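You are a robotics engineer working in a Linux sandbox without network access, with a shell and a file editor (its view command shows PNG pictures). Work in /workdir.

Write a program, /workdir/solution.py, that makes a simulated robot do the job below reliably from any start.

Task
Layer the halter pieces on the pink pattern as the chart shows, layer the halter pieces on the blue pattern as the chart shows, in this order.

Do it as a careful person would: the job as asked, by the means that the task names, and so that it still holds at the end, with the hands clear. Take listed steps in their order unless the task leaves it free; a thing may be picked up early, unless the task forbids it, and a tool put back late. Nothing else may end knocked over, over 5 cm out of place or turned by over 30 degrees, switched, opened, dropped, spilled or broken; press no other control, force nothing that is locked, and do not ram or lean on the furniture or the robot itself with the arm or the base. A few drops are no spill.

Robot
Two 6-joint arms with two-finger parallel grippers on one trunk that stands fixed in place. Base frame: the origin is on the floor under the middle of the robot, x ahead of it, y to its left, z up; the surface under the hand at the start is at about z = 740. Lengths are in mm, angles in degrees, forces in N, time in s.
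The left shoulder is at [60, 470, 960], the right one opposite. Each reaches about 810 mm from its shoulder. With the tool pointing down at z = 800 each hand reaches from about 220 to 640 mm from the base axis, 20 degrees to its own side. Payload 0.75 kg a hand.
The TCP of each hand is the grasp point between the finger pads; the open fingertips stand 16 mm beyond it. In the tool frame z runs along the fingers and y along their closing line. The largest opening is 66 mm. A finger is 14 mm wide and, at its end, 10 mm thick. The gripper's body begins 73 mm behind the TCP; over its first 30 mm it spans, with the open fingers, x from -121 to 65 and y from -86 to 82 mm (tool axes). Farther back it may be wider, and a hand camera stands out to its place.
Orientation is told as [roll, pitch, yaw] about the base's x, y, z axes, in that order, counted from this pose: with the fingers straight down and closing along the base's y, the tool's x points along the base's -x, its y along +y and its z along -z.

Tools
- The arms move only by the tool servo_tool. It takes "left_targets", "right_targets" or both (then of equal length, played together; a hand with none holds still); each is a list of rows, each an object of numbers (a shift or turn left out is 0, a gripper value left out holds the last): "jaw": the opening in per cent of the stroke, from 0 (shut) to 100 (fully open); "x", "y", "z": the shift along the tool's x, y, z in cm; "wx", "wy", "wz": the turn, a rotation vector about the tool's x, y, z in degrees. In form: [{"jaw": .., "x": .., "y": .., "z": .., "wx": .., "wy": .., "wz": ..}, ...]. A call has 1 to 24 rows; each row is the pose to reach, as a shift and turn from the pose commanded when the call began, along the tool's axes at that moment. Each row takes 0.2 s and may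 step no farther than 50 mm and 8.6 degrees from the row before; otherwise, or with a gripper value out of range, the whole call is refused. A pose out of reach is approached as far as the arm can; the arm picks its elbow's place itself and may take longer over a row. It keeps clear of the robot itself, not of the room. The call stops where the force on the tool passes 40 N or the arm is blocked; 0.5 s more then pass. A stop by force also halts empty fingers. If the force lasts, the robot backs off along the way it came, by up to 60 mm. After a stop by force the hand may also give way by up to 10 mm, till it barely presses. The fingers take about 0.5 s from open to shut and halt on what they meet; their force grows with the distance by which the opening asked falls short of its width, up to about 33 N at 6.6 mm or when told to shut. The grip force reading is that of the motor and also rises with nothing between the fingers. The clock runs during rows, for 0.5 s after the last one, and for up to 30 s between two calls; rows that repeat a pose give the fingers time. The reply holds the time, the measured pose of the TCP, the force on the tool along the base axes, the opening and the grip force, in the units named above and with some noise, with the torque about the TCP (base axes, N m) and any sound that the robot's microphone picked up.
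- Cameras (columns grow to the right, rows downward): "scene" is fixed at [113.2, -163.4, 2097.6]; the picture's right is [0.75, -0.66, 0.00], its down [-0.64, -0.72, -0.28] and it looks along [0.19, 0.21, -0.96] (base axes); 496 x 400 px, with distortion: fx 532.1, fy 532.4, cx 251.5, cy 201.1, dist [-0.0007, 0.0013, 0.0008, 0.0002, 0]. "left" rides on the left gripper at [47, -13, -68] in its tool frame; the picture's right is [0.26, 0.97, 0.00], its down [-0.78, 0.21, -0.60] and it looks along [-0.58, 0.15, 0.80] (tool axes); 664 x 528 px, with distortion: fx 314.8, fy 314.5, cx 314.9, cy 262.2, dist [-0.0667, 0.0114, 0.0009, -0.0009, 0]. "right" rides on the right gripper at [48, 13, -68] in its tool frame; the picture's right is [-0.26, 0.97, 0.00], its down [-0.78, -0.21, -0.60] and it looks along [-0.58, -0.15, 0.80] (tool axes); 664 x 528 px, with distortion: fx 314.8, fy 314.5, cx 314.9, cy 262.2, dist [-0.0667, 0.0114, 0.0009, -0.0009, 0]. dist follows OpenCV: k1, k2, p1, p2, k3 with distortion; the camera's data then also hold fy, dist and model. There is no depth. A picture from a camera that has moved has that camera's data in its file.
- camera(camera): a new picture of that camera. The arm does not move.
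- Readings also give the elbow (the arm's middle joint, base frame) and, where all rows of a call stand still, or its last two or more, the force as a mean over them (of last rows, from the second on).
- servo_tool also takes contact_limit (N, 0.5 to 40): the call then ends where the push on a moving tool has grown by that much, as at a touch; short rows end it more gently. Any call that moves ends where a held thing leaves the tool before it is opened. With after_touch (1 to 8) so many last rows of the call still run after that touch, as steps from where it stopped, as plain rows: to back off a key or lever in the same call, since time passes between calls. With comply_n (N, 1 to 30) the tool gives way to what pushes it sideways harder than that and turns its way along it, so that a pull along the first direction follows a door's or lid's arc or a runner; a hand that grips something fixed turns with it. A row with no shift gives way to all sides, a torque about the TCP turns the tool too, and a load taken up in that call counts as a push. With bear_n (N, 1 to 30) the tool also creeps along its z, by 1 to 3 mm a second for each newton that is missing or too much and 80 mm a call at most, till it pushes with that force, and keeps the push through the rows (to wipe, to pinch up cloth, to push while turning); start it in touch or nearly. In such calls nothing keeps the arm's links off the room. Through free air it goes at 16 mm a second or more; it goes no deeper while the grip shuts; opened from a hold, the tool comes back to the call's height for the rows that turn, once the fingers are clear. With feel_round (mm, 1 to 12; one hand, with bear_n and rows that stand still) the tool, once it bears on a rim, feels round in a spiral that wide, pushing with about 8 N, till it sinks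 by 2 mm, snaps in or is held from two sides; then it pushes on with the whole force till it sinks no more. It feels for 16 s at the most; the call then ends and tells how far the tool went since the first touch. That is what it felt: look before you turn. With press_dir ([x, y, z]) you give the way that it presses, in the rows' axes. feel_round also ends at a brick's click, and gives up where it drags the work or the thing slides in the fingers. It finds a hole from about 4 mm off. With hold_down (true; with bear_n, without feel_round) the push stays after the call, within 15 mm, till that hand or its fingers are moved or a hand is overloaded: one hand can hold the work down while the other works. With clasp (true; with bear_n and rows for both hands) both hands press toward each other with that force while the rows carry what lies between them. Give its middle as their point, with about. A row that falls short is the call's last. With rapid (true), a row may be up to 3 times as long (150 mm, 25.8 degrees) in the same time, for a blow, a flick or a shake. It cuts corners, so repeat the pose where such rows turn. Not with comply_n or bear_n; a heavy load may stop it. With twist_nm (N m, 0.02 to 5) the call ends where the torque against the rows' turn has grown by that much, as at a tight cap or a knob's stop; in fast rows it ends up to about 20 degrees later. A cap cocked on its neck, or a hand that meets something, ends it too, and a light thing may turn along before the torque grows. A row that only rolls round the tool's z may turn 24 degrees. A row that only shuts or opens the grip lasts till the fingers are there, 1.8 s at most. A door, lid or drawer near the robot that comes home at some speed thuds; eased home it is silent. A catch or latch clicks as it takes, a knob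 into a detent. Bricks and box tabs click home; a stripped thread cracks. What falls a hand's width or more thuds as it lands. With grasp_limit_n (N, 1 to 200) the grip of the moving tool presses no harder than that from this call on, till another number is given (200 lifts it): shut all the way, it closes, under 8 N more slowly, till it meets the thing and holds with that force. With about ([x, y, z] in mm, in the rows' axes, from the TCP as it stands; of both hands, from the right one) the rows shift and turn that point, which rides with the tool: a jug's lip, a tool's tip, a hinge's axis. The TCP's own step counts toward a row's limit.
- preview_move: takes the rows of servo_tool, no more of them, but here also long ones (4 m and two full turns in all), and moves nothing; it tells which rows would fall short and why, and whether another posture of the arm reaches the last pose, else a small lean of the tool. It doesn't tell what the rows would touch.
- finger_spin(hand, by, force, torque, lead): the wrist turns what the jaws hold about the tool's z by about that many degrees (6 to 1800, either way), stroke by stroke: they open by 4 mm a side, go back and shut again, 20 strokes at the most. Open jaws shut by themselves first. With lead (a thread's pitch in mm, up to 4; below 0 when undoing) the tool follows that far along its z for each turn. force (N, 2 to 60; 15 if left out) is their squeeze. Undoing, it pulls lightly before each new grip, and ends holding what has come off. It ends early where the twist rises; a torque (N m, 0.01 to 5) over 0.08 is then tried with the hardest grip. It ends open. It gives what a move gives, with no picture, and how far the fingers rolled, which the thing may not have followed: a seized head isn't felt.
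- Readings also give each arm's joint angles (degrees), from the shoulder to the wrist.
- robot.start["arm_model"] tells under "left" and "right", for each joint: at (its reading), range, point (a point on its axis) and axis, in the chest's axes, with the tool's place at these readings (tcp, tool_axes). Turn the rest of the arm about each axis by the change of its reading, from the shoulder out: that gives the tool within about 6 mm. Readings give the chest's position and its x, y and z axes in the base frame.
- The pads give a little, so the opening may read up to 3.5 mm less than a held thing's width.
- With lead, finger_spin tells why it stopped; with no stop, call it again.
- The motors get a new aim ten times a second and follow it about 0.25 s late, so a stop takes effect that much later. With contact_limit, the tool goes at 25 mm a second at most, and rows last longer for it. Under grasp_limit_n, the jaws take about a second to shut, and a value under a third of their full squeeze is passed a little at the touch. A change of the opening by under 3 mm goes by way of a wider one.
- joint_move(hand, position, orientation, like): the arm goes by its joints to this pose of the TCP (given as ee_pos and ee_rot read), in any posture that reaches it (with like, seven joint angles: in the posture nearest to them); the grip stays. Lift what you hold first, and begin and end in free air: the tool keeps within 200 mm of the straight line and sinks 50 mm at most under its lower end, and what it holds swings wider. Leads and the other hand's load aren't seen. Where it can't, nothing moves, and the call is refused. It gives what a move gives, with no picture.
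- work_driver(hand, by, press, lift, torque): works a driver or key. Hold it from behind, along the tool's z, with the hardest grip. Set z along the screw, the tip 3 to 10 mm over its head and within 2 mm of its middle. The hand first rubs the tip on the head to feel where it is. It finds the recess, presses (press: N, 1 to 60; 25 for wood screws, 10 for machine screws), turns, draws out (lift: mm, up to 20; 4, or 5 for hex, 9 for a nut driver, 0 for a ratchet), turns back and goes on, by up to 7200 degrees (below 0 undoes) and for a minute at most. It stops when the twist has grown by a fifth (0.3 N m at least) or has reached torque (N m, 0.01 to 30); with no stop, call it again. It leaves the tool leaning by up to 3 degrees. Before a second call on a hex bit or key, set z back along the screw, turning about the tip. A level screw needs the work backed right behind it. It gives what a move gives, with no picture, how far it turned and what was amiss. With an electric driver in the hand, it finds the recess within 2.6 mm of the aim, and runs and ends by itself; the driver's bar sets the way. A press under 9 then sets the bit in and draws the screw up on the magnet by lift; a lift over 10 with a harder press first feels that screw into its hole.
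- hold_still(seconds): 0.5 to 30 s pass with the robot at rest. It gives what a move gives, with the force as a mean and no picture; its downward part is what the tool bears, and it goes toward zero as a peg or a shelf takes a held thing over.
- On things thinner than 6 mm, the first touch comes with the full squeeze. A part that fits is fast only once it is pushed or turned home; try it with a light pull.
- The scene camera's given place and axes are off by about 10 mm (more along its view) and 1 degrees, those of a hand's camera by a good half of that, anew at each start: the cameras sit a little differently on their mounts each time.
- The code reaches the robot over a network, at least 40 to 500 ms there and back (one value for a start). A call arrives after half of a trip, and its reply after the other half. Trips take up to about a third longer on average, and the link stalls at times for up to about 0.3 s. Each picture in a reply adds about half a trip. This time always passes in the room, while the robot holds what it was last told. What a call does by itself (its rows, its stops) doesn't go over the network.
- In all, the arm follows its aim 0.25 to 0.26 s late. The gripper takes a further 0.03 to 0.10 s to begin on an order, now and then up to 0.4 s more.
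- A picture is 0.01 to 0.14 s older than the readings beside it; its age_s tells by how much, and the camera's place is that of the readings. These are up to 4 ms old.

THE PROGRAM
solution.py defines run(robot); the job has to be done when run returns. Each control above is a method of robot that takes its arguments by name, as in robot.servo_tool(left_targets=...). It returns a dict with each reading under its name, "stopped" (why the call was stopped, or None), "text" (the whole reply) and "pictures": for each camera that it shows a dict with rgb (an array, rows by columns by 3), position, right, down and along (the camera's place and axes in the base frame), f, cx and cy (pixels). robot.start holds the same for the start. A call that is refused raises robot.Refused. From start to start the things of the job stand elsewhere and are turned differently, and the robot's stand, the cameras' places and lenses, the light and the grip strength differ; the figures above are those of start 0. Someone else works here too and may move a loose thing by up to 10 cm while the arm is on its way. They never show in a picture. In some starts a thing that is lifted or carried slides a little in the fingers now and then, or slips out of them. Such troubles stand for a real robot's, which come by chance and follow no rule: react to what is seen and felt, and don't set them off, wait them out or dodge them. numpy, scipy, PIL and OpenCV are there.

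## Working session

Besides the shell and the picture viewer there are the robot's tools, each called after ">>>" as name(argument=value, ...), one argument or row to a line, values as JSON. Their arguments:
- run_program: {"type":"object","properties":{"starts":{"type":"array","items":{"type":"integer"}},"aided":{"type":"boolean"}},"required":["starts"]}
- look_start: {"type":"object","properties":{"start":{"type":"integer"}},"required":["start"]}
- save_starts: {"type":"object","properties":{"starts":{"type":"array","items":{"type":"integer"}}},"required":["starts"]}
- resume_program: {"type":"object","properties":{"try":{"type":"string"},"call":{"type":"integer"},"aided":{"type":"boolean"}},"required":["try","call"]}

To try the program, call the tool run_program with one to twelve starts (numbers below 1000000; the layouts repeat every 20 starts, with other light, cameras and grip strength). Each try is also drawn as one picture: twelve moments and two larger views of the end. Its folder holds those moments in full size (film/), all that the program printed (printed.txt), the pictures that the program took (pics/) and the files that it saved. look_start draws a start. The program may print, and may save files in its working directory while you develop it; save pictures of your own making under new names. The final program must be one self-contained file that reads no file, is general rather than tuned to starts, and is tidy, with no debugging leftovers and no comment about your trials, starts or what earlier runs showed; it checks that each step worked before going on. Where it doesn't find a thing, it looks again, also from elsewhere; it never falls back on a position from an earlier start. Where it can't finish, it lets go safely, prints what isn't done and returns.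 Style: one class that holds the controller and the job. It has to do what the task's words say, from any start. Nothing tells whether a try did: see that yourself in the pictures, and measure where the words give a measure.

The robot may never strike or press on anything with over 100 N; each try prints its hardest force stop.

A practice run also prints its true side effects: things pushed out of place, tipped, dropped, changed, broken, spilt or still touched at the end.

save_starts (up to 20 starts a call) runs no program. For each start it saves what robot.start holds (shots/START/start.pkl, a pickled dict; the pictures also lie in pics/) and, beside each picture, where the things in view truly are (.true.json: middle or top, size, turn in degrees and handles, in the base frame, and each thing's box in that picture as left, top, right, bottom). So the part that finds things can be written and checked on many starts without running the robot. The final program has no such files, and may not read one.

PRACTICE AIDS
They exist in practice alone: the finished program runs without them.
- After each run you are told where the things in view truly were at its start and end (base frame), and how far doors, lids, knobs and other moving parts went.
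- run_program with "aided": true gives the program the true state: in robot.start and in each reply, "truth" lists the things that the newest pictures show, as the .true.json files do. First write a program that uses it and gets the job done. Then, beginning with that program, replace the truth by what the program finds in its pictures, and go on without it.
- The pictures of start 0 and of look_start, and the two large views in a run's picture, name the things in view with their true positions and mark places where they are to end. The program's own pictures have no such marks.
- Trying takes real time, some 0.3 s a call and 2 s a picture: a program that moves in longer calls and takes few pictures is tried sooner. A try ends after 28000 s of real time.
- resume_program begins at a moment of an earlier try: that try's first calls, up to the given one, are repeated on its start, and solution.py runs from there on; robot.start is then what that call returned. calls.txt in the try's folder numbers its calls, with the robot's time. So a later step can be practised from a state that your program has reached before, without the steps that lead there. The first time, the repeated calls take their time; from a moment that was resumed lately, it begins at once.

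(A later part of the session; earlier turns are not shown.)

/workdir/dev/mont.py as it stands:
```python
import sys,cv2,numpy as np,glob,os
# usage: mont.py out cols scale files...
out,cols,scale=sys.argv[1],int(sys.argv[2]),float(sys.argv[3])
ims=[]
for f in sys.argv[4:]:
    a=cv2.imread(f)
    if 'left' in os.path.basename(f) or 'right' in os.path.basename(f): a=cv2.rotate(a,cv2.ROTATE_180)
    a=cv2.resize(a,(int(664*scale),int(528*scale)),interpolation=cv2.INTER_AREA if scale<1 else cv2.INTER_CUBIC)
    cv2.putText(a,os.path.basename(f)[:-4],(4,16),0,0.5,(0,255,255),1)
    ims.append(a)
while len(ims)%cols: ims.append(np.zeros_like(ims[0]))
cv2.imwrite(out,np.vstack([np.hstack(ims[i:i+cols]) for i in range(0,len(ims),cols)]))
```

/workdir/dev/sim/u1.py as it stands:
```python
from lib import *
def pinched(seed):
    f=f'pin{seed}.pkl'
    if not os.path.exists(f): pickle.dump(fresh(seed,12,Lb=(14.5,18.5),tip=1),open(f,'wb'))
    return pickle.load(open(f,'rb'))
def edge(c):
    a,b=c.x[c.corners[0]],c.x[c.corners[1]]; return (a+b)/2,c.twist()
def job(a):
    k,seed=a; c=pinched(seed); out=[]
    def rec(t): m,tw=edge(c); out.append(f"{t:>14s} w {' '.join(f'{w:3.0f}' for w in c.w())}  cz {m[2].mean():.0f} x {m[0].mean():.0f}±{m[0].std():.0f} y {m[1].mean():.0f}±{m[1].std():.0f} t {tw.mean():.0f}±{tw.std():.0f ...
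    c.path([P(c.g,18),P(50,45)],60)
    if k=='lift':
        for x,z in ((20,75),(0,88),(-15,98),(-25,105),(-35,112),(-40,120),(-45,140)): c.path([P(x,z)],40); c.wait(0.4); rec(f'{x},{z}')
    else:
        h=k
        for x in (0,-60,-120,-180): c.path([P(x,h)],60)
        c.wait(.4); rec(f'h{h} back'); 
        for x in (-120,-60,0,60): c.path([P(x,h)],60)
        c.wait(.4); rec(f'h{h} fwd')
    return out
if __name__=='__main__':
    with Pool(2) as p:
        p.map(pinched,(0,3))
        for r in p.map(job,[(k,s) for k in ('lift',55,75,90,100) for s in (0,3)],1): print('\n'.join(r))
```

```bash
cd /workdir; ls runs/020_start3 | head -60; cat dev/e16.py; cat dev/e17.py
```

```text
calls.txt
film.png
log.txt
printed.txt
solution.py
v_00_gold.pkl
v_07_golddone.pkl
v_08_lining.pkl
v_15_liningdone.pkl
v_16_gold.pkl
v_23_golddone.pkl
v_24_lining.pkl
x_00_gold_left.png
x_01_golda_right.png
x_02_goldb_right.png
x_03_golds165_right.png
x_04_golds100_right.png
x_05_golds165_right.png
x_06_goldd_right.png
x_07_golddone_left.png
x_08_lining_left.png
x_09_lininga_right.png
x_10_liningb_right.png
x_11_linings165_right.png
x_12_linings100_right.png
x_13_linings165_right.png
x_14_liningd_right.png
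x_15_liningdone_left.png
x_16_gold_right.png
x_17_golda_left.png
x_18_goldb_left.png
x_19_golds165_left.png
x_20_golds100_left.png
x_21_golds165_left.png
x_22_goldd_left.png
x_23_golddone_right.png
x_24_lining_right.png
def experiment(robot):
    import traceback
    s = X(Spy(robot)); rng = np.random.default_rng(int(robot.start['pictures']['left']['rgb'].sum()))
    for n, pat in enumerate(('pink', 'blue')):
        P = np.array(s.T(pat)['centre'][:2]); s.calib(s.arms[HANDS[n]], P + [60, 60*(1 - 2*n)]); s.move(s.arms[HANDS[n]], [330, 400*(1 - 2*n), 930], tool_axes(0))
    for arm, eye, pat, n in ((s.arms['left'], s.arms['right'], 'pink', 0), (s.arms['right'], s.arms['left'], 'blue', 1)):
        P = np.array(s.T(pat)['centre'][:2]); pp, _ = s.locate(arm, pat, P, 753); s.off = pp[:2] - P
        y0 = pp[1]; h = arm.name
        s.move(eye, [300, y0 - 330*arm.side, 880], tool_axes(arm.side*D(103), D(-40)))
        for name in ('gold', 'lining'):
            try:
                t0 = rng.choice([0, -30]); N = rng.choice([45, 70])
                c, _ = where(s, arm, name, np.array(s.T(name, n)['centre'][:2]), 751, name)
                if name == 'gold' and n == 1: t0 = 0
                take(s, arm, c, 0, True, D(t0)); g, R = s.aimed(arm); u = raised(U(c[2]), 0); t0 = np.degrees(pitch(R))
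                yw = np.arctan2(-R[0, 1], R[1, 1]); yw = -arm.side*abs(yw) if name == 'gold' else yw
                s.curve(arm, [(p, lean(s, arm, p, yw, D(t0 + N*f))) for p, f in ((g - u*a + UP*b, f) for a, b, f in ((12, 20, .35), (35, 45, .8), (65, 80, 1), (75, 140, 1)))], step=10, rest=2)
                got = np.degrees(pitch(s.aimed(arm)[1])) - t0; out = f'HANG {name}{n} t0 {t0:.0f} N {got:.0f} o {s.state[h+"_opening"]} w {width(s, arm, name)}'
                top = np.array([300, y0, 915.]); N = min(N, 55 - t0)
                if name == 'gold': p = (s.aimed(arm)[0] + top)/2; s.move(arm, p, lean(s, arm, p, yw/2, D(t0 + N)), step=20, rest=0)
                s.move(arm, top, lean(s, arm, top, 0, D(t0 + N)), step=20, rest=3); out += f' carried {width(s, arm, name)} |'; s.snap(eye.name, name + 'a')
                t = s.last; out += f" c {t['centre'][0] - top[0]:.0f},{t['centre'][2] - top[2]:.0f} low {min(q[2] for q in t['corners']) - top[2]:.0f} |"
                for k in (45, 30, 15, 0, 45):
                    s.move(arm, top, lean(s, arm, top, 0, D(t0 + k)), rest=3); out += f' {k}:{width(s, arm, name)}'
                s.snap(eye.name, name + 'b'); R = tool_axes(0, D(t0 + 30 if t0 < -10 else rng.choice([0, 30]))); out += f' | slab N {np.degrees(pitch(R)) - t0:.0f}'
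                s.move(arm, [225, y0, 905], R, step=14, rest=0)
                for x, z in ((200, 878), (165, 878), (130, 878), (100, 878), (165, 878), (205, 878), (205, 878)):
                    s.move(arm, [x, y0, z], R, step=10, rest=2); out += f' {x}:{width(s, arm, name)}'
                    if x in (100, 165): s.snap(eye.name, f'{name}s{x}')
                print(out)
                s.curve(arm, [([205, y0, 835], R), ([235, y0, 795], R), ([290, y0, 778], tool_axes(0, D(t0 + 10))), ([pp[0] + 68, y0, 762], tool_axes(0, D(t0)))], step=9, rest=1)
                s.snap(eye.name, name + 'd'); s.grip(arm, [45]); s.move(arm, [pp[0] + 74, y0, 810], step=12, rest=0)
                c, tz = where(s, arm, name, pp[:2], 755, name + 'done'); print('RESULT', s.fit)
            except Exception:
                print(traceback.format_exc()[-200:]); s.grip(arm, [50]); arm.aim = arm.q; s.move(arm, s.aimed(arm)[0] + [-20 if s.aimed(arm)[0][0] > 300 else 20, 0, 40])
        s.move(arm, s.aimed(arm)[0]*[1, 1, 0] + [0, 0, 900], rest=0); s.move(arm, [330, 400*arm.side, 930], tool_axes(0))
        s.move(eye, [330, 400*eye.side, 930], tool_axes(0))
def experiment(robot):
    import traceback
    s = X(Spy(robot)); rng = np.random.default_rng(int(robot.start['pictures']['left']['rgb'].sum()))
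    home = lambda a: travel(s, a, np.r_[s.aimed(a)[0][:2], 930, a.turn], [330, 400*a.side, 930], rest=0)
    for n, pat in enumerate(('pink', 'blue')):
        arm = s.arms[HANDS[n]]; P = np.array(s.T(pat)['centre'][:2]); s.calib(arm, P + [60, 60*(1 - 2*n)]); s.move(arm, raised(P + [25, 0], 900), tool_axes(0)); arm.turn = np.zeros(3)
        arm.off = top(s, arm, pat, P, 753, pat)[:2] - P; print('off', arm.off); home(arm)
    for n, pat in enumerate(('pink', 'blue')):
        P = np.array(s.T(pat)['centre'][:2]); floor = 753
        for name in ('gold', 'mesh', 'lining'):
            arm, eye = s.arms[HANDS[n]], s.arms[HANDS[1 - n]]; flip = name == 'gold'; near = np.array(s.T(name, n)['centre'][:2])
            if not list(pinch_pose(s, arm, near + [-85 if flip else 85, 0], 0.0)): arm, eye = eye, arm
            pp = np.r_[P + arm.off, 0]; y0 = pp[1]; h = arm.name
            try:
                pose = top(s, arm, name, near, 751, name); g, st = pinch(s, arm, pose, flip); u = U(pose[2]); yw, t0 = arm.turn[:2]
                travel(s, arm, *[np.r_[g - u*a, 750 + b, yw, t0*f] for a, b, f in ((15, 35, 1), (40, 85, .7), (60, 165, .3))], step=14, rest=0)
                for i, var in enumerate(rng.permutation(['Y1', 'Y2']) if flip else ['U']):
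                    out = f'LAY {pat} {name} {h[0]} {var}'; W = lambda: f' {width(s, arm, name)}'
                    if i: travel(s, arm, [e[0] - 20, y0, 820, 0, D(20)], [e[0] - 30, y0, 915], step=14, rest=0)
                    if var == 'U':
                        travel(s, arm, [235, y0, 912], step=20, rest=0); travel(s, arm, [200, y0, 878], [100, y0, 878], step=10); out += W()
                    elif var == 'Y1':
                        travel(s, arm, [215, y0, 912], step=20, rest=0); travel(s, arm, [180, y0, 890], [150, y0, 874], [15, y0, 874], step=10); out += W(); s.snap('scene', 'Y1')
                    else:
                        sd = arm.side; yi = y0 + 50*sd; Y = -sd*np.pi
                        travel(s, arm, [235, yi, 912, Y], step=20, rest=0); travel(s, arm, [200, yi, 878, Y], [70, yi, 878, Y], step=10); out += W(); s.snap('scene', 'Y2')
                        travel(s, arm, *[[105 - 60*np.cos(a), yi - sd*(25 + 60*np.sin(a) - 25*np.cos(a)), 874, Y + sd*a] for a in D(np.array([30, 60, 90, 120, 150, 180]))], step=10); out += W(); s.snap('scene', 'Y2b')
                    t1 = D(22) if flip else max(t0, D(-12)); xe = pp[0] + (1 if flip else 75 - st - 1); hz = 26 if flip else 9
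                    travel(s, arm, [165, y0, 876], [205, y0, 850], step=10, rest=1); out += W()
                    travel(s, eye, [pp[0] - 74, y0 - 152*arm.side, 941, 0, 0, arm.side*D(35)], rest=1)
                    if flip: e = np.array([max(xe - 45, 235), y0, floor + hz + 5]); travel(s, arm, [222, y0, 810, 0, t1], np.r_[e, 0, t1], step=9)
                    else: e = np.array([xe - 45, y0, floor + hz]); travel(s, arm, [max(235, xe - 150), y0, 805], [xe - 85, y0, 780, 0, t1], np.r_[e, 0, t1], step=9)
                    side = rng.choice([-12, 0, 12])
                    for k, (rem, dy) in enumerate(((None, 0), (25, side), (10, 0), (0, 0))):
                        if flip and not i and k in (1, 2): continue
                        if k: e = np.array([xe - rem, y0 + dy, floor + hz - (0 if flip or rem else 4)]); travel(s, arm, np.r_[e, 0, t1], step=5, rest=2)
                        vs = [s.look(arm), s.look(eye)]; s.save(vs[0].picture, h, f'{name}{k}'); s.save(vs[1].picture, eye.name, f'{name}{k}')
                        pickle.dump(dict(views=[(v.picture, v.place, v.axes, v.on_grid) for v in vs], truth=s.robot.truth, tip=s.tip_pose(arm), P=P, offs=[arm.off, eye.off], floor=floor, name=name, st=st), open(f'w_{s.n-1:02d}_{pat}_{name}{i}{k}.pkl', 'wb'))
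                    t = min((x for x in s.robot.truth if name in x['name']), key=lambda x: np.linalg.norm(np.array(x['centre'][:2]) - P)); q = np.array(t['corners'])
                    print(out, '| w', int(np.ptp(q[:, 1])), 'c', np.array(t['centre'][:2]) - P + [17, 0], 'dy', side, 'o', s.state[h + '_opening']); home(eye)
                s.grip(arm, [45]); travel(s, arm, np.r_[e + [25 if flip else 6, 0, 45], 0, t1], step=12, rest=0)
                c = top(s, arm, name, P - [17, 0], floor + 1.4, name + 'done')
                print('RESULT', c[:2] - pp[:2], 'ang', round(np.degrees(wrap(c[2])), 1), s.fit, 'all', [(np.array(x['centre'][:2]) - P + [17, 0]).astype(int).tolist() for x in s.robot.truth if 'piece' in x['name'] and np.linalg.norm(np.array(x['centre'][:2]) - P) < 90])
            except Exception:
                print(traceback.format_exc()[-200:]); arm.aim = arm.q
                try: travel(s, arm, [260, s.aimed(arm)[0][1], 910, *arm.turn], [P[0] + 100, y0, 910]); s.grip(arm, [50]); home(eye)
                except Exception: print('lost'); return
            if arm.name != HANDS[n] or name == 'lining': home(arm)
            floor += 1.4
```

```bash
cd /workdir; cat dev/sim/cloth.py; cat dev/sim/lib.py; cat dev/sim/u2.py
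```

```text
import numpy as np, sys, cv2
sys.path.insert(0,'/workdir/dev')
from core import OUTLINE, rim, rotation
from scipy.spatial import Delaunay
from scipy import sparse
F=np.float32
def mesh(h=11.0, seed=0):
    rng=np.random.default_rng(seed); n=len(OUTLINE); ci=[0,11,n-11,n]; O=np.vstack([OUTLINE,OUTLINE[:1]]); B=[]
    for a,b in zip(ci[:-1],ci[1:]):
        P=O[a:b+1]; r=np.r_[0,np.cumsum(np.linalg.norm(np.diff(P,axis=0),axis=1))]; t=np.linspace(0,r[-1],int(round(r[-1]/(h*0.85)))+1)[:-1]
        B.append(np.c_[np.interp(t,r,P[:,0]),np.interp(t,r,P[:,1])])
    B=np.vstack(B); I=np.array([[(i+0.5*(j%2))*h,j*h*0.866] for i in range(-12,12) for j in range(-12,12)])
    a=rng.uniform(0,np.pi); I=(I+rng.uniform(0,h,2))@np.array([[np.cos(a),np.sin(a)],[-np.sin(a),np.cos(a)]])
    I=np.array([p for p in I if cv2.pointPolygonTest(OUTLINE.astype(F),tuple(map(float,p)),True)>0.55*h])
    V=np.vstack([B,I])
    for k in range(8):
        T=Delaunay(V).simplices; A=area(V,T); T=T[np.abs(A)>3]
        E=np.unique(np.sort(np.vstack([T[:,[0,1]],T[:,[1,2]],T[:,[2,0]]]),1),axis=0)
        if k<7:
            S=np.zeros_like(V); c=np.zeros(len(V))
            for p,q in (E.T,E.T[::-1]): np.add.at(S,p,V[q]); np.add.at(c,p,1)
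            V[len(B):]=(S/c[:,None])[len(B):]
    T=np.where((area(V,T)>0)[:,None],T,T[:,::-1])
    return V,T,E,len(B)
def area(V,T):
    a,b=V[T[:,1]]-V[T[:,0]],V[T[:,2]]-V[T[:,0]]; return (a[:,0]*b[:,1]-a[:,1]*b[:,0])/2
def bending(V,T,tip):
    d={}; K=np.zeros((len(V),)*2); A=area(V,T)
    for t,tri in enumerate(T):
        for i in range(3): d.setdefault(tuple(sorted((tri[i],tri[(i+1)%3]))),[]).append((t,tri[(i+2)%3]))
    def cot(a,b): return a@b/abs(a[0]*b[1]-a[1]*b[0])
    for (i,j),o in d.items():
        if len(o)<2: continue
        (t0,k),(t1,l)=o; e0=V[j]-V[i]
        c01,c02,c03,c04=cot(e0,V[k]-V[i]),cot(e0,V[l]-V[i]),cot(-e0,V[k]-V[j]),cot(-e0,V[l]-V[j])
        v=np.array([c03+c04,c01+c02,-c01-c03,-c02-c04]); ix=[i,j,k,l]; K[np.ix_(ix,ix)]+=np.outer(v,v)/(A[t0]+A[t1])*(1+tip*np.exp(-(np.linalg.norm((V[i]+V[j])/2-[75,0])/28)**2))
    return K
G=9810.
class Cloth:
    """x: (n, 3, batch). Lb: bending length; apex +x."""
    def __init__(s,Lb,mu,h=11.0,seed=0,air=1.5,c=9000.,dt=5e-4,tip=3):
        s.V,s.T,s.E,s.nb=mesh(h,seed); n=len(s.V); s.Lb=np.asarray(Lb,float); s.B=len(s.Lb); s.mu=np.broadcast_to(mu,s.B).astype(F); s.dt=dt; s.air=air
        m=area(s.V,s.T).sum()/n
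        s.K=sparse.csr_matrix((bending(s.V,s.T,tip)/m).astype(F)); s.kb=(G*s.Lb**3).astype(F)
        ne=len(s.E); s.D=sparse.csr_matrix((np.r_[np.ones(ne),-np.ones(ne)].astype(F),(np.r_[np.arange(ne),np.arange(ne)],s.E.T.ravel()))); s.Dt=s.D.T.tocsr()
        s.L=np.linalg.norm(s.D@s.V,axis=1).astype(F)[:,None]; s.ks=F(c*c/m)
        s.x=np.zeros((n,3,s.B),F); s.x[:,:2]=s.V[:,:,None]; s.v=s.x*0; s.held=np.zeros((n,s.B),bool); s.prev=None
        s.corners=[int(np.argmin(np.linalg.norm(s.V-p,axis=1))) for p in ([-63,73],[-63,-73],[-75,0],[75,0])]; s.floor=None
    def step(s):
        n=len(s.V); X=s.x.reshape(n,-1); e=(s.D@X).reshape(-1,3,s.B); l=np.sqrt((e*e).sum(1))
        if s.prev is None: s.prev=l
        f=s.ks*((l-s.L)+F(0.25)*(l-s.prev))/l; s.prev=l
        a=(s.Dt@(e*f[:,None]).reshape(len(e),-1)).reshape(n,3,-1)+(s.K@(X+F(1e-4)*s.v.reshape(n,-1))).reshape(n,3,-1)*s.kb
        v=s.v; v*=F(1-s.air*s.dt); v-=a*F(s.dt); v[:,2]-=F(G*s.dt)
        j=np.maximum(-(s.x[:,2]/F(s.dt)+v[:,2]),0); v[:,2]+=j
        t=np.sqrt(v[:,0]**2+v[:,1]**2)+F(1e-6); k=np.maximum(1-s.mu*j/t,0); v[:,0]*=k; v[:,1]*=k
        s.x+=v*F(s.dt)
    def pinch(s,at,yaw,tilt,half=7.0,fold=55):
        """at (B,2); yaw, tilt (B,) in degrees"""
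        s.pose=np.c_[at,np.zeros(s.B),yaw,tilt,np.zeros(s.B)].astype(float); R=axes(s.pose); N=int(0.5/s.dt)
        def local(): return np.einsum('nib,bij->njb',s.x-s.pose[:,:3].T,R)
        p=local(); s.x[:,2]+=(1.5*np.exp(-(p[:,0]**2+p[:,1]**2)/150)).astype(F); pad=(np.abs(p[:,0])<8)&(np.abs(p[:,1])<30)
        for i in range(N+300):
            w=max(2.0,22*(1-i/N))/2; s.step(); p=local(); d=(np.clip(p[:,1],-w,w)-p[:,1])*pad
            if i<N*0.6: s.v[:,2]+=(F(6*G*s.dt)*np.exp(-(p[:,1]**2)/30-np.maximum(np.abs(p[:,0])-10,0)**2/50)).astype(F)
            dd=(d[:,None]*R[:,:,1].T).astype(F); s.x+=dd; s.v+=dd/F(s.dt)*F(0.5); s.v*=F(0.995)
        s.held=pad; s.hi=np.nonzero(pad); s.loc=local()[s.hi[0],:,s.hi[1]]; s.aim=s.pose.copy(); s.mid=s.pose.copy()
    def go(s,pose,T):
        """pose: x y z yaw tilt roll; straight in T seconds, followed with a lag"""
        pose=np.broadcast_to(pose,(s.B,6)); a0=s.aim.copy(); sub=20; N=max(1,int(round(T/s.dt/sub)))
        for i in range(N):
            s.aim=a0+(pose-a0)*(i+1)/N; k=s.dt*sub/0.07; s.mid+=(s.aim-s.mid)*k; s.pose=s.pose+(s.mid-s.pose)*k
            if s.hi is None:
                for _ in range(sub): s.step()
                continue
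            tgt=(np.einsum('kij,kj->ki',axes(s.pose)[s.hi[1]],s.loc)+s.pose[s.hi[1],:3]).astype(F); cur=s.x[s.hi[0],:,s.hi[1]]; vel=(tgt-cur)/F(sub*s.dt)
            for q in range(sub):
                s.step(); s.x[s.hi[0],:,s.hi[1]]=cur+vel*F((q+1)*s.dt); s.v[s.hi[0],:,s.hi[1]]=vel
    def path(s,pts,speed=50):
        for p in pts:
            p=np.broadcast_to(p,(s.B,6)); d=np.abs(p-s.aim); s.go(p,max(np.linalg.norm(d[:,:3],axis=1).max()/speed,d[:,3:].max()/35,0.02))
    def wait(s,T): s.go(s.aim.copy(),T)
    def release(s): s.hi=None
    def w(s): return np.linalg.norm(s.x[s.corners[0]]-s.x[s.corners[1]],axis=0)
    def twist(s): d=s.x[s.corners[0]]-s.x[s.corners[1]]; return np.degrees(np.arctan2(-d[0],d[1]))
    def hang(s):
        c=s.x.mean(0)-s.pose[:,:3].T; b=(s.x[s.corners[0]]+s.x[s.corners[1]])/2-s.pose[:,:3].T
        return [f"w{w:.0f}/c{c[0,i]:+.0f},{c[2,i]:.0f}/b{b[0,i]:+.0f},{b[2,i]:.0f}/t{t:+.0f}" for i,(w,t) in enumerate(zip(s.w(),s.twist()))]
    def draw(s,i,size=200,scale=0.95,view=(35,25),centre=None):
        a,e=np.radians(view); r=np.array([np.cos(a),np.sin(a),0]); f=np.array([-np.sin(a)*np.cos(e),np.cos(a)*np.cos(e),-np.sin(e)]); u=np.cross(r,f)
        x=s.x[:,:,i].astype(float); c=x.mean(0) if centre is None else centre; im=np.full((size,size,3),255,np.uint8)
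        def P(p): return np.int32(np.c_[(p-c)@r,-(p-c)@u]*scale+size/2)
        sh=x*[1,1,0]
        for t in s.T: cv2.fillConvexPoly(im,P(sh[t]),(225,225,225))
        nrm=np.cross(x[s.T[:,1]]-x[s.T[:,0]],x[s.T[:,2]]-x[s.T[:,0]]); nrm/=np.linalg.norm(nrm,axis=1)[:,None]
        for k in np.argsort(-(x[s.T].mean(1)@f)):
            d=nrm[k]@f; cv2.fillConvexPoly(im,P(x[s.T[k]]),(np.array((90,160,230) if d<0 else (220,130,90))*(0.45+0.55*abs(d))).tolist())
        return im
def axes(pose):
    a=np.radians(pose[:,3:]); z=np.zeros(len(a))
    return rotation(np.c_[z,z,a[:,0]])@rotation(np.c_[z,a[:,1],z])@rotation(np.c_[a[:,2],z,z])
def sheet(ims,cols,out='/workdir/tmp/a.png'):
    ims=list(ims)
    while len(ims)%cols: ims.append(ims[0]*0)
    cv2.imwrite(out,np.vstack([np.hstack(ims[i:i+cols]) for i in range(0,len(ims),cols)]))
def P(x,z,y=0,yaw=0,tilt=0,roll=0): return np.stack(np.broadcast_arrays(x,y,z,yaw,tilt,roll),-1).astype(float)
from cloth import *
import copy, time
from multiprocessing import Pool
def fresh(seed,B=24,Lb=(15.5,19.5),st=(4,9),cock=0,yaw=0,mu=(0.7,1.1),side=0.8,fold=55,c=9000,dt=4e-4,tip=3):
    rng=np.random.default_rng(seed); c=Cloth(np.linspace(*Lb,B),rng.uniform(*mu,B),seed=seed,dt=dt,c=c,tip=tip); c.g=75-rng.uniform(*st,B)
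    c.pinch(np.c_[c.g,rng.normal(0,side,B)],rng.normal(0,2,B)+yaw,np.zeros(B)-cock,fold=fold); return c
def lift(c,**k): c.path([P(c.g,18,**k),P(c.g-30,45,**k),P(c.g-70,95,**k),P(c.g-80,150,**k)],70); c.wait(0.8)
def flat(c):
    """largest shortfall of the base's width and height of the wide part"""
    wide=c.V[:,0]<0; return (c.w()>139)&(c.x[wide,2].max(0)<12)
END=((104,0,46,0,0),(130,0,20,0,0),(144,0,5,0,0))
def play(c,pts,d=1,speed=50,frames=None,show=()):
    p=[P(a*d,z,y,yw,t,*r) for a,y,z,t,yw,*r in pts]; first=p[0].copy(); first[...,2]=150; c.path([first,p[0]],100); c.wait(0.4)
    for q in p:
        c.path([q],speed)
        if frames is not None: frames.append([c.draw(i,150,0.75) for i in show])
    c.wait(0.5)
    if frames is not None: frames.append([c.draw(i,150,0.75,(35,60)) for i in show])
import pickle, os
def take(c,ix):
    d=copy.copy(c); ix=np.asarray(ix); d.B=len(ix)
    for k in ('Lb','mu','kb','g','pose','aim','mid'): setattr(d,k,getattr(c,k)[ix].copy())
    full=np.zeros(c.x.shape); full[c.hi[0],:,c.hi[1]]=c.loc
    for k in ('x','v','held','prev'): setattr(d,k,np.ascontiguousarray(getattr(c,k)[...,ix]))
    d.hi=np.nonzero(d.held); d.loc=full[...,ix][d.hi[0],:,d.hi[1]]; return d
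def pool(seed):
    f=f'hang{seed}.pkl'
    if not os.path.exists(f):
        c=fresh(seed,32,Lb=(15,19),tip=1); lift(c); m=c.x.mean(0)-c.pose[:,:3].T
        ok=np.nonzero((m[0]<-17)&(np.abs(c.twist())<42)&(c.w()>72)&(c.w()<122))[0]; ok=ok[np.argsort(c.w()[ok])]; ok=ok[np.linspace(0,len(ok)-1,min(14,len(ok))).astype(int)] if len(ok) else [0]
        pickle.dump(take(c,ok),open(f,'wb'))
    return pickle.load(open(f,'rb'))
def trial(a):
    k,(speed,pts),seed=a; c=pool(seed); play(c,pts,-1 if k[0]=='F' else 1,speed); return ''.join('*' if f else '.' for f in flat(c))
def compare(S,seeds=(0,1)):
    with Pool(2) as p:
        p.map(pool,seeds); R=p.map(trial,[(k,v,s) for k,v in S.items() for s in seeds],1)
    for i,k in enumerate(S): r=' '.join(R[i*len(seeds):(i+1)*len(seeds)]); print(f'{k:10s}',r,r.count('*'))
def run2(a):
    k,f,seed=a; c=pool(seed); r=globals()['S2'][k](c); return ''.join('*' if x else '.' for x in (flat(c) if r is None else r))
def compare2(S,seeds=(0,3)):
    globals()['S2']=S
    with Pool(2) as p: R=p.map(run2,[(k,0,s) for k in S for s in seeds],1)
    for i,k in enumerate(S): r=' '.join(R[i*len(seeds):(i+1)*len(seeds)]); print(f'{k:12s}',r,r.count('*'),flush=True)
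def base(c): return ((c.x[c.corners[0]]+c.x[c.corners[1]])/2)[0]
from u1 import *
def pose(c):
    ix=c.V[:,0]<-25; V=c.V[ix]; out=[]
    for i in range(c.B):
        X=c.x[ix,:2,i]; a=V-V.mean(0); b=X-X.mean(0); th=np.arctan2((a[:,0]*b[:,1]-a[:,1]*b[:,0]).sum(),(a*b).sum())
        R=np.array([[np.cos(th),-np.sin(th)],[np.sin(th),np.cos(th)]]); out.append([*(X.mean(0)-R@V.mean(0)),np.degrees(th)])
    return np.array(out)
def job(a):
    h,R,ang,seed=a; c=pinched(seed); c=take(c,[0,2,4,6,8,11]); out=[]
    back={10:1,25:6,50:22,75:50}[h]
    c.path([P(c.g-back*0.3,min(h,18)),P(c.g-back,h)],60); c.path([P(c.g-back+15,h)],60); c.wait(.3); p0=pose(c).mean(0)
    N=np.array([-35.0+p0[0],0]); L=(c.g-back+15)-N[0]; phi=0
    def step(ds,k):
        nonlocal N,phi
        phi+=k*ds; N=N+ds*np.array([np.cos(phi-k*ds/2),np.sin(phi-k*ds/2)]); c.path([P(N[0]+L*np.cos(phi),h,N[1]+L*np.sin(phi),np.degrees(phi))],70)
    def rec(t):
        c.wait(.3); p=pose(c); u=np.array([np.cos(phi),np.sin(phi)]); n=p[:,:2]-35*np.c_[np.cos(np.radians(p[:,2])),np.sin(np.radians(p[:,2]))]-N
        al,la,da=n@u,n@[-u[1],u[0]],p[:,2]-np.degrees(phi)
        out.append(f"{t} w{c.w().min():.0f} al {al.mean():+.0f}±{al.std():.0f} lat {la.mean():+.0f}±{la.std():.0f} ang {da.mean():+.0f}±{da.std():.1f}")
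    for i in range(8): step(R*np.radians(ang)/8,1/R)
    rec('turn'); step(60,0); rec('+60')
    return f'h{h} R{R} shift{p0[0]:.0f} '+' | '.join(out)
if __name__=='__main__':
    with Pool(2) as p:
        for r in p.map(job,[(h,R,ang,0) for h in (10,25,50,75) for R,ang in ((25,90),(70,90),(200,32))],1): print(r)
```

```bash
cd /workdir; python dev/mont.py tmp/a.png 4 0.6 runs/020_start3/x_0[0-7]*.png runs/020_start3/x_1[6-9]*.png runs/020_start3/x_2[0-3]*.png; cat runs/020_start3/log.txt | head -40; cat runs/020_start3/printed.txt | head -30
```

```text
  pattern [310.  137.6] -0.0 78 78 true [312. 143.]
   land 750.5:6 750.5:6 750.1:12 750.2:15 xy [-0.1  0.3]
PINCH 0 [-7.6  0.9] z 750.2 stops 0 1.2 tilt 0
HANG gold0 t0 0 N 45 o 1.2 w 144 carried 89 | c -41,-114 low -165 | 45:84 30:83 15:84 0:87 45:82 | slab N 30 200:75 165:75 130:75 100:75 165:91 205:99 205:99
  STOP left 101.7 stopped in row 11 (left hand): the force on the tool passed its limit at 40 N (the readings are from after the [273.3 123.7 760. ]
   T golddone gold [272, 104, 1] [[280 29 2] [304 34 1] [336 160 1] [184 129 4]] 6.0
   T golddone lini [471, -203, 750] [[451 -270 750] [563 -203 750] [425 -131 750] [421 -270 750]] 750.0
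   T golddone pink [312, 130, 751] [0] -89.0
RESULT fit 27/68 top 6.0
   land 751.3:9 751.3:11 751.2:14 xy [ 0.  -2.5]
PINCH 0 [-5.4 -2.8] z 751.2 stops 0 1.6 tilt 29
HANG lining0 t0 -30 N 29 o 1.6 w 100 carried 97 | c -12,-7 low -54 | 45:95 30:99 15:103 0:97 45:94 | slab N 30 200:144 165:143 130:144 100:145 165:141 205:137 205:136
   T liningdone gold [505, -30, 750] [[551 -103 750] [555 36 750] [525 36 750] [413 -30 750]] 750.0
   T liningdone mesh [471, 143, 750] [[425 70 750] [563 143 750] [452 209 750] [422 209 750]] 750.0
   T liningdone mesh [295, -376, 750] [[275 -443 750] [387 -376 750] [249 -304 750] [245 -443 750]] 750.0
   T liningdone lini [301, 144, 754] [[282 78 754] [392 145 757] [256 217 754] [253 78 754]] 758.0
   T liningdone lini [471, -203, 750] [[425 -276 750] [563 -203 750] [451 -137 750] [421 -137 750]] 750.0
   T liningdone tria [476, -376, 763] [[457 -425 751] [540 -376 751] [444 -325 751] [441 -422 751]] 777.0
RESULT fit 59/92 top 758.0
  pattern [ 310.1 -209.1] 0.0 74 74 true [ 312. -203.]
   land 749.6:3 748.8:6 748.8:10 xy [-0.   1.1]
PINCH 0 [-8.3  0.9] z 748.8 stops 0 1.6 tilt 0
HANG gold1 t0 -0 N 45 o 1.6 w 138 carried 104 | c -12,-34 low -87 | 45:105 30:104 15:103 0:100 45:99 | slab N 30 200:133 165:145 130:144 100:145 165:144 205:142 205:144
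   T golddone gold [299, -204, 754] [[254 -276 754] [389 -204 759] [269 -134 755] [247 -146 754]] 760.0
RESULT fit 64/83 top 760.0
   land 752.2:4 751.7:5 749.2:5 749.1:9 xy [1.2 1.2]
PINCH 0 [-3.9 -0.1] z 749.1 stops 0 0.7 tilt 0
, 1)))], step=10, rest=2)
                      ~~~~^^^^^^^^^^^^^^^^^^^^^^^^^^^^
  File "solution.py", line 666, in lean
    raise GiveUp(f'reach {p}')
<run_path>.GiveUp: reach [ 489.4 -209.3  843.1]
```

View /workdir/tmp/a.png

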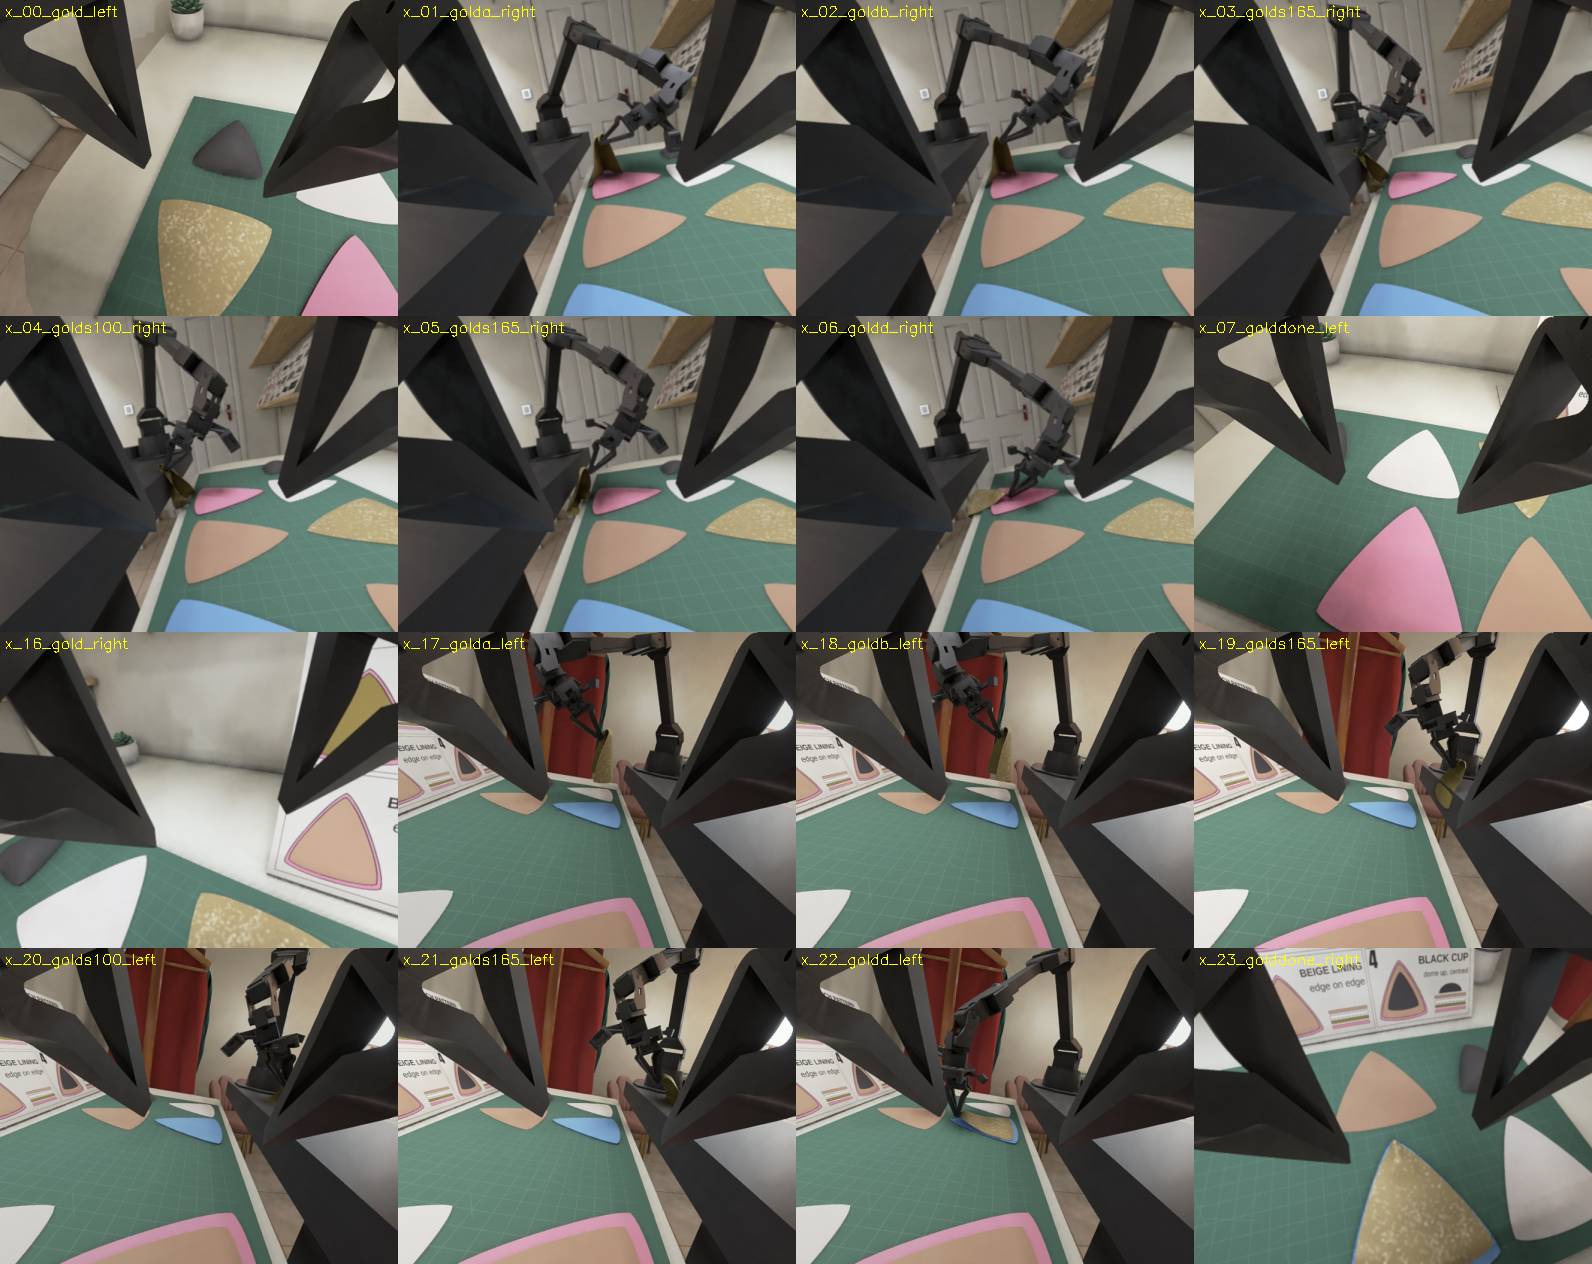

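```bash
cd /workdir; for d in runs/018_start*; do echo "## $d"; grep -E "=====|RESULT|final h|tow gold|GiveUp" $d/log.txt | cut -c1-170 | awk '/=====/{g=($3=="gold")} g' ; done; ls runs/018_start3 | head -50
```

```text
## runs/018_start1
===== pink gold var 0
RESULT flipped along/left [10.8 -4.3] true [ 9.8 -5. ] ang 0.9 fit 96/99 top 753.0
final h 14
  tow goldin len 174 Rmin 206 swing [-32.9   0. ]
RESULT golddone along/left [-1.4  4.2] true [0.9 0.5] ang 1.1 fit 52/91 top 774.0
    if tz > z + 8: raise GiveUp('not flat')
<run_path>.GiveUp: not flat
## runs/018_start10
===== pink gold var 0
RESULT flipped along/left [14.7 -4.3] true [13.5 -4.9] ang -4.1 fit 111/114 top 761.0
    if tz > z + 8: raise GiveUp('not flat')
<run_path>.GiveUp: not flat
===== blue gold var 1
RESULT flipped along/left [22.5  7. ] true [21.7  6.5] ang 3.5 fit 116/120 top 753.0
final h 40
  tow goldin len 191 Rmin 217 swing [-35.4   0. ]
RESULT golddone along/left [-3.2 -4. ] true [-3.1 -0.8] ang -3.0 fit 44/86 top 771.0
    if tz > z + 8: raise GiveUp('not flat')
<run_path>.GiveUp: not flat
## runs/018_start3
===== pink gold var 1
RESULT flipped along/left [ 37.5 -25.9] true [ 36.3 -25. ] ang 9.3 fit 67/120 top 775.0
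    if tz > z + 8: raise GiveUp('not flat')
<run_path>.GiveUp: not flat
===== blue gold var 1
RESULT flipped along/left [41.5 -7.3] true [41.  -7.9] ang 2.0 fit 98/120 top 754.0
final h 40
## runs/018_start4
===== pink gold var 0
RESULT flipped along/left [22.9 -4.4] true [22.  -4.3] ang 2.9 fit 108/118 top 758.0
final h 40
  tow goldin len 184 Rmin 196 swing [-34.8   0. ]
RESULT golddone along/left [-5.4 -0.1] true [-3.9 -1.3] ang 122.2 fit 47/120 top 773.0
    if tz > z + 8: raise GiveUp('not flat')
<run_path>.GiveUp: not flat
===== blue gold var 0
RESULT flipped along/left [40.3 10.8] true [39.6 10.6] ang 9.7 fit 95/120 top 754.0
final h 14
  tow goldin len 207 Rmin 172 swing [-41.6   0. ]
RESULT golddone along/left [-3.  -1.4] true [-2.5 -1.6] ang 121.4 fit 60/98 top 771.0
    if tz > z + 8: raise GiveUp('not flat')
<run_path>.GiveUp: not flat
## runs/018_start5
===== pink gold var 0
RESULT flipped along/left [23.  -0.9] true [21.9 -0.8] ang 0.1 fit 109/120 top 759.0
final h 40
  tow goldin len 186 Rmin 230 swing [-32.   0.]
RESULT golddone along/left [-3. -1.] true [-1.1 -1.9] ang -0.2 fit 61/94 top 769.0
    if tz > z + 8: raise GiveUp('not flat')
<run_path>.GiveUp: not flat
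===== blue gold var 1
RESULT flipped along/left [39.6  0.2] true [38.6 -0.5] ang 0.7 fit 107/120 top 754.0
final h 40
  tow goldin len 200 Rmin 205 swing [-32.6   0. ]
RESULT golddone along/left [-1.4  0.1] true [-3.1 -0.8] ang -121.1 fit 37/103 top 771.0
    if tz > z + 8: raise GiveUp('not flat')
<run_path>.GiveUp: not flat
## runs/018_start6
===== pink gold var 0
RESULT flipped along/left [25.5 -5.5] true [24.6 -5.9] ang 1.8 fit 61/120 top 763.0
    if tz > z + 8: raise GiveUp('not flat')
<run_path>.GiveUp: not flat
===== blue gold var 0
RESULT flipped along/left [28.   3.7] true [29.   3.1] ang 27.8 fit 46/120 top 774.0
    if tz > z + 8: raise GiveUp('not flat')
<run_path>.GiveUp: not flat
    raise GiveUp(f"the {arm.name} hand cannot reach {np.round(place)}")
<run_path>.GiveUp: the right hand cannot reach [379. -26. 955.]
## runs/018_start8
===== pink gold var 1
RESULT flipped along/left [13.8  4.9] true [13.5  4.6] ang -1.4 fit 98/111 top 753.0
final h 14
  tow goldin len 183 Rmin 204 swing [-30.6   0. ]
RESULT golddone along/left [-1.4  4.3] true [-0.2  2.2] ang 1.6 fit 64/100 top 771.0
    if tz > z + 8: raise GiveUp('not flat')
<run_path>.GiveUp: not flat
===== blue gold var 1
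RESULT flipped along/left [43.3 18.3] true [43.  17.9] ang -10.9 fit 94/120 top 754.0
final h 40
  tow goldin len 214 Rmin 313 swing [-21.1   0.2]
RESULT golddone along/left [-2.4 -7.9] true [-1.3 -5.5] ang 1.1 fit 37/82 top 771.0
    if tz > z + 8: raise GiveUp('not flat')
<run_path>.GiveUp: not flat
## runs/018_start9
===== pink gold var 1
RESULT flipped along/left [ 2.  -3.3] true [ 1.5 -3.3] ang -3.5 fit 88/91 top 753.0
final h 40
  tow goldin len 169 Rmin 172 swing [-28.5   0.4]
RESULT golddone along/left [-3.9 -0.6] true [-2.  -2.4] ang 121.3 fit 43/92 top 774.0
    if tz > z + 8: raise GiveUp('not flat')
<run_path>.GiveUp: not flat
===== blue gold var 1
RESULT flipped along/left [25.5  4. ] true [24.6  3.5] ang -0.5 fit 96/120 top 754.0
final h 40
  tow goldin len 191 Rmin 242 swing [-31.4   0. ]
RESULT golddone along/left [-1.5 -1.4] true [-0.3 -1.4] ang 123.6 fit 54/103 top 771.0
    if tz > z + 8: raise GiveUp('not flat')
<run_path>.GiveUp: not flat
calls.txt
film.png
log.txt
printed.txt
solution.py
v_00_gold.pkl
v_04_flipped.pkl
v_05_mesh.pkl
v_08_meshtoend.pkl
v_09_meshgate.pkl
v_10_lining.pkl
v_13_lininginend.pkl
v_14_liningdone.pkl
v_15_gold.pkl
v_19_flipped.pkl
v_20_mesh.pkl
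v_23_meshtoend.pkl
v_24_meshgate.pkl
v_25_lining.pkl
v_28_liningtoend.pkl
v_29_lininggate.pkl
x_00_gold_left.png
x_01_backmid_left.png
x_02_backmid_scene.png
x_03_over_left.png
x_04_flipped_left.png
x_05_mesh_left.png
x_06_meshtomid_left.png
x_07_meshtomid_scene.png
x_08_meshtoend_left.png
x_09_meshgate_left.png
x_10_lining_left.png
x_11_lininginmid_left.png
x_12_lininginmid_scene.png
x_13_lininginend_left.png
x_14_liningdone_left.png
x_15_gold_right.png
x_16_backmid_right.png
x_17_backmid_scene.png
x_18_over_right.png
x_19_flipped_right.png
x_20_mesh_right.png
x_21_meshtomid_right.png
x_22_meshtomid_scene.png
x_23_meshtoend_right.png
x_24_meshgate_right.png
x_25_lining_right.png
x_26_liningtomid_right.png
x_27_liningtomid_scene.png
x_28_liningtoend_right.png
```

```bash
cd /workdir; python dev/mont.py tmp/a.png 4 0.6 $(ls runs/018_start5/x_* | grep -E "over|flipped|goldinmid_(left|right)|goldinend|golddone") $(ls runs/018_start9/x_* | grep -E "goldinmid_(left|right)|goldinend|golddone")
```

```text
(no output)
```

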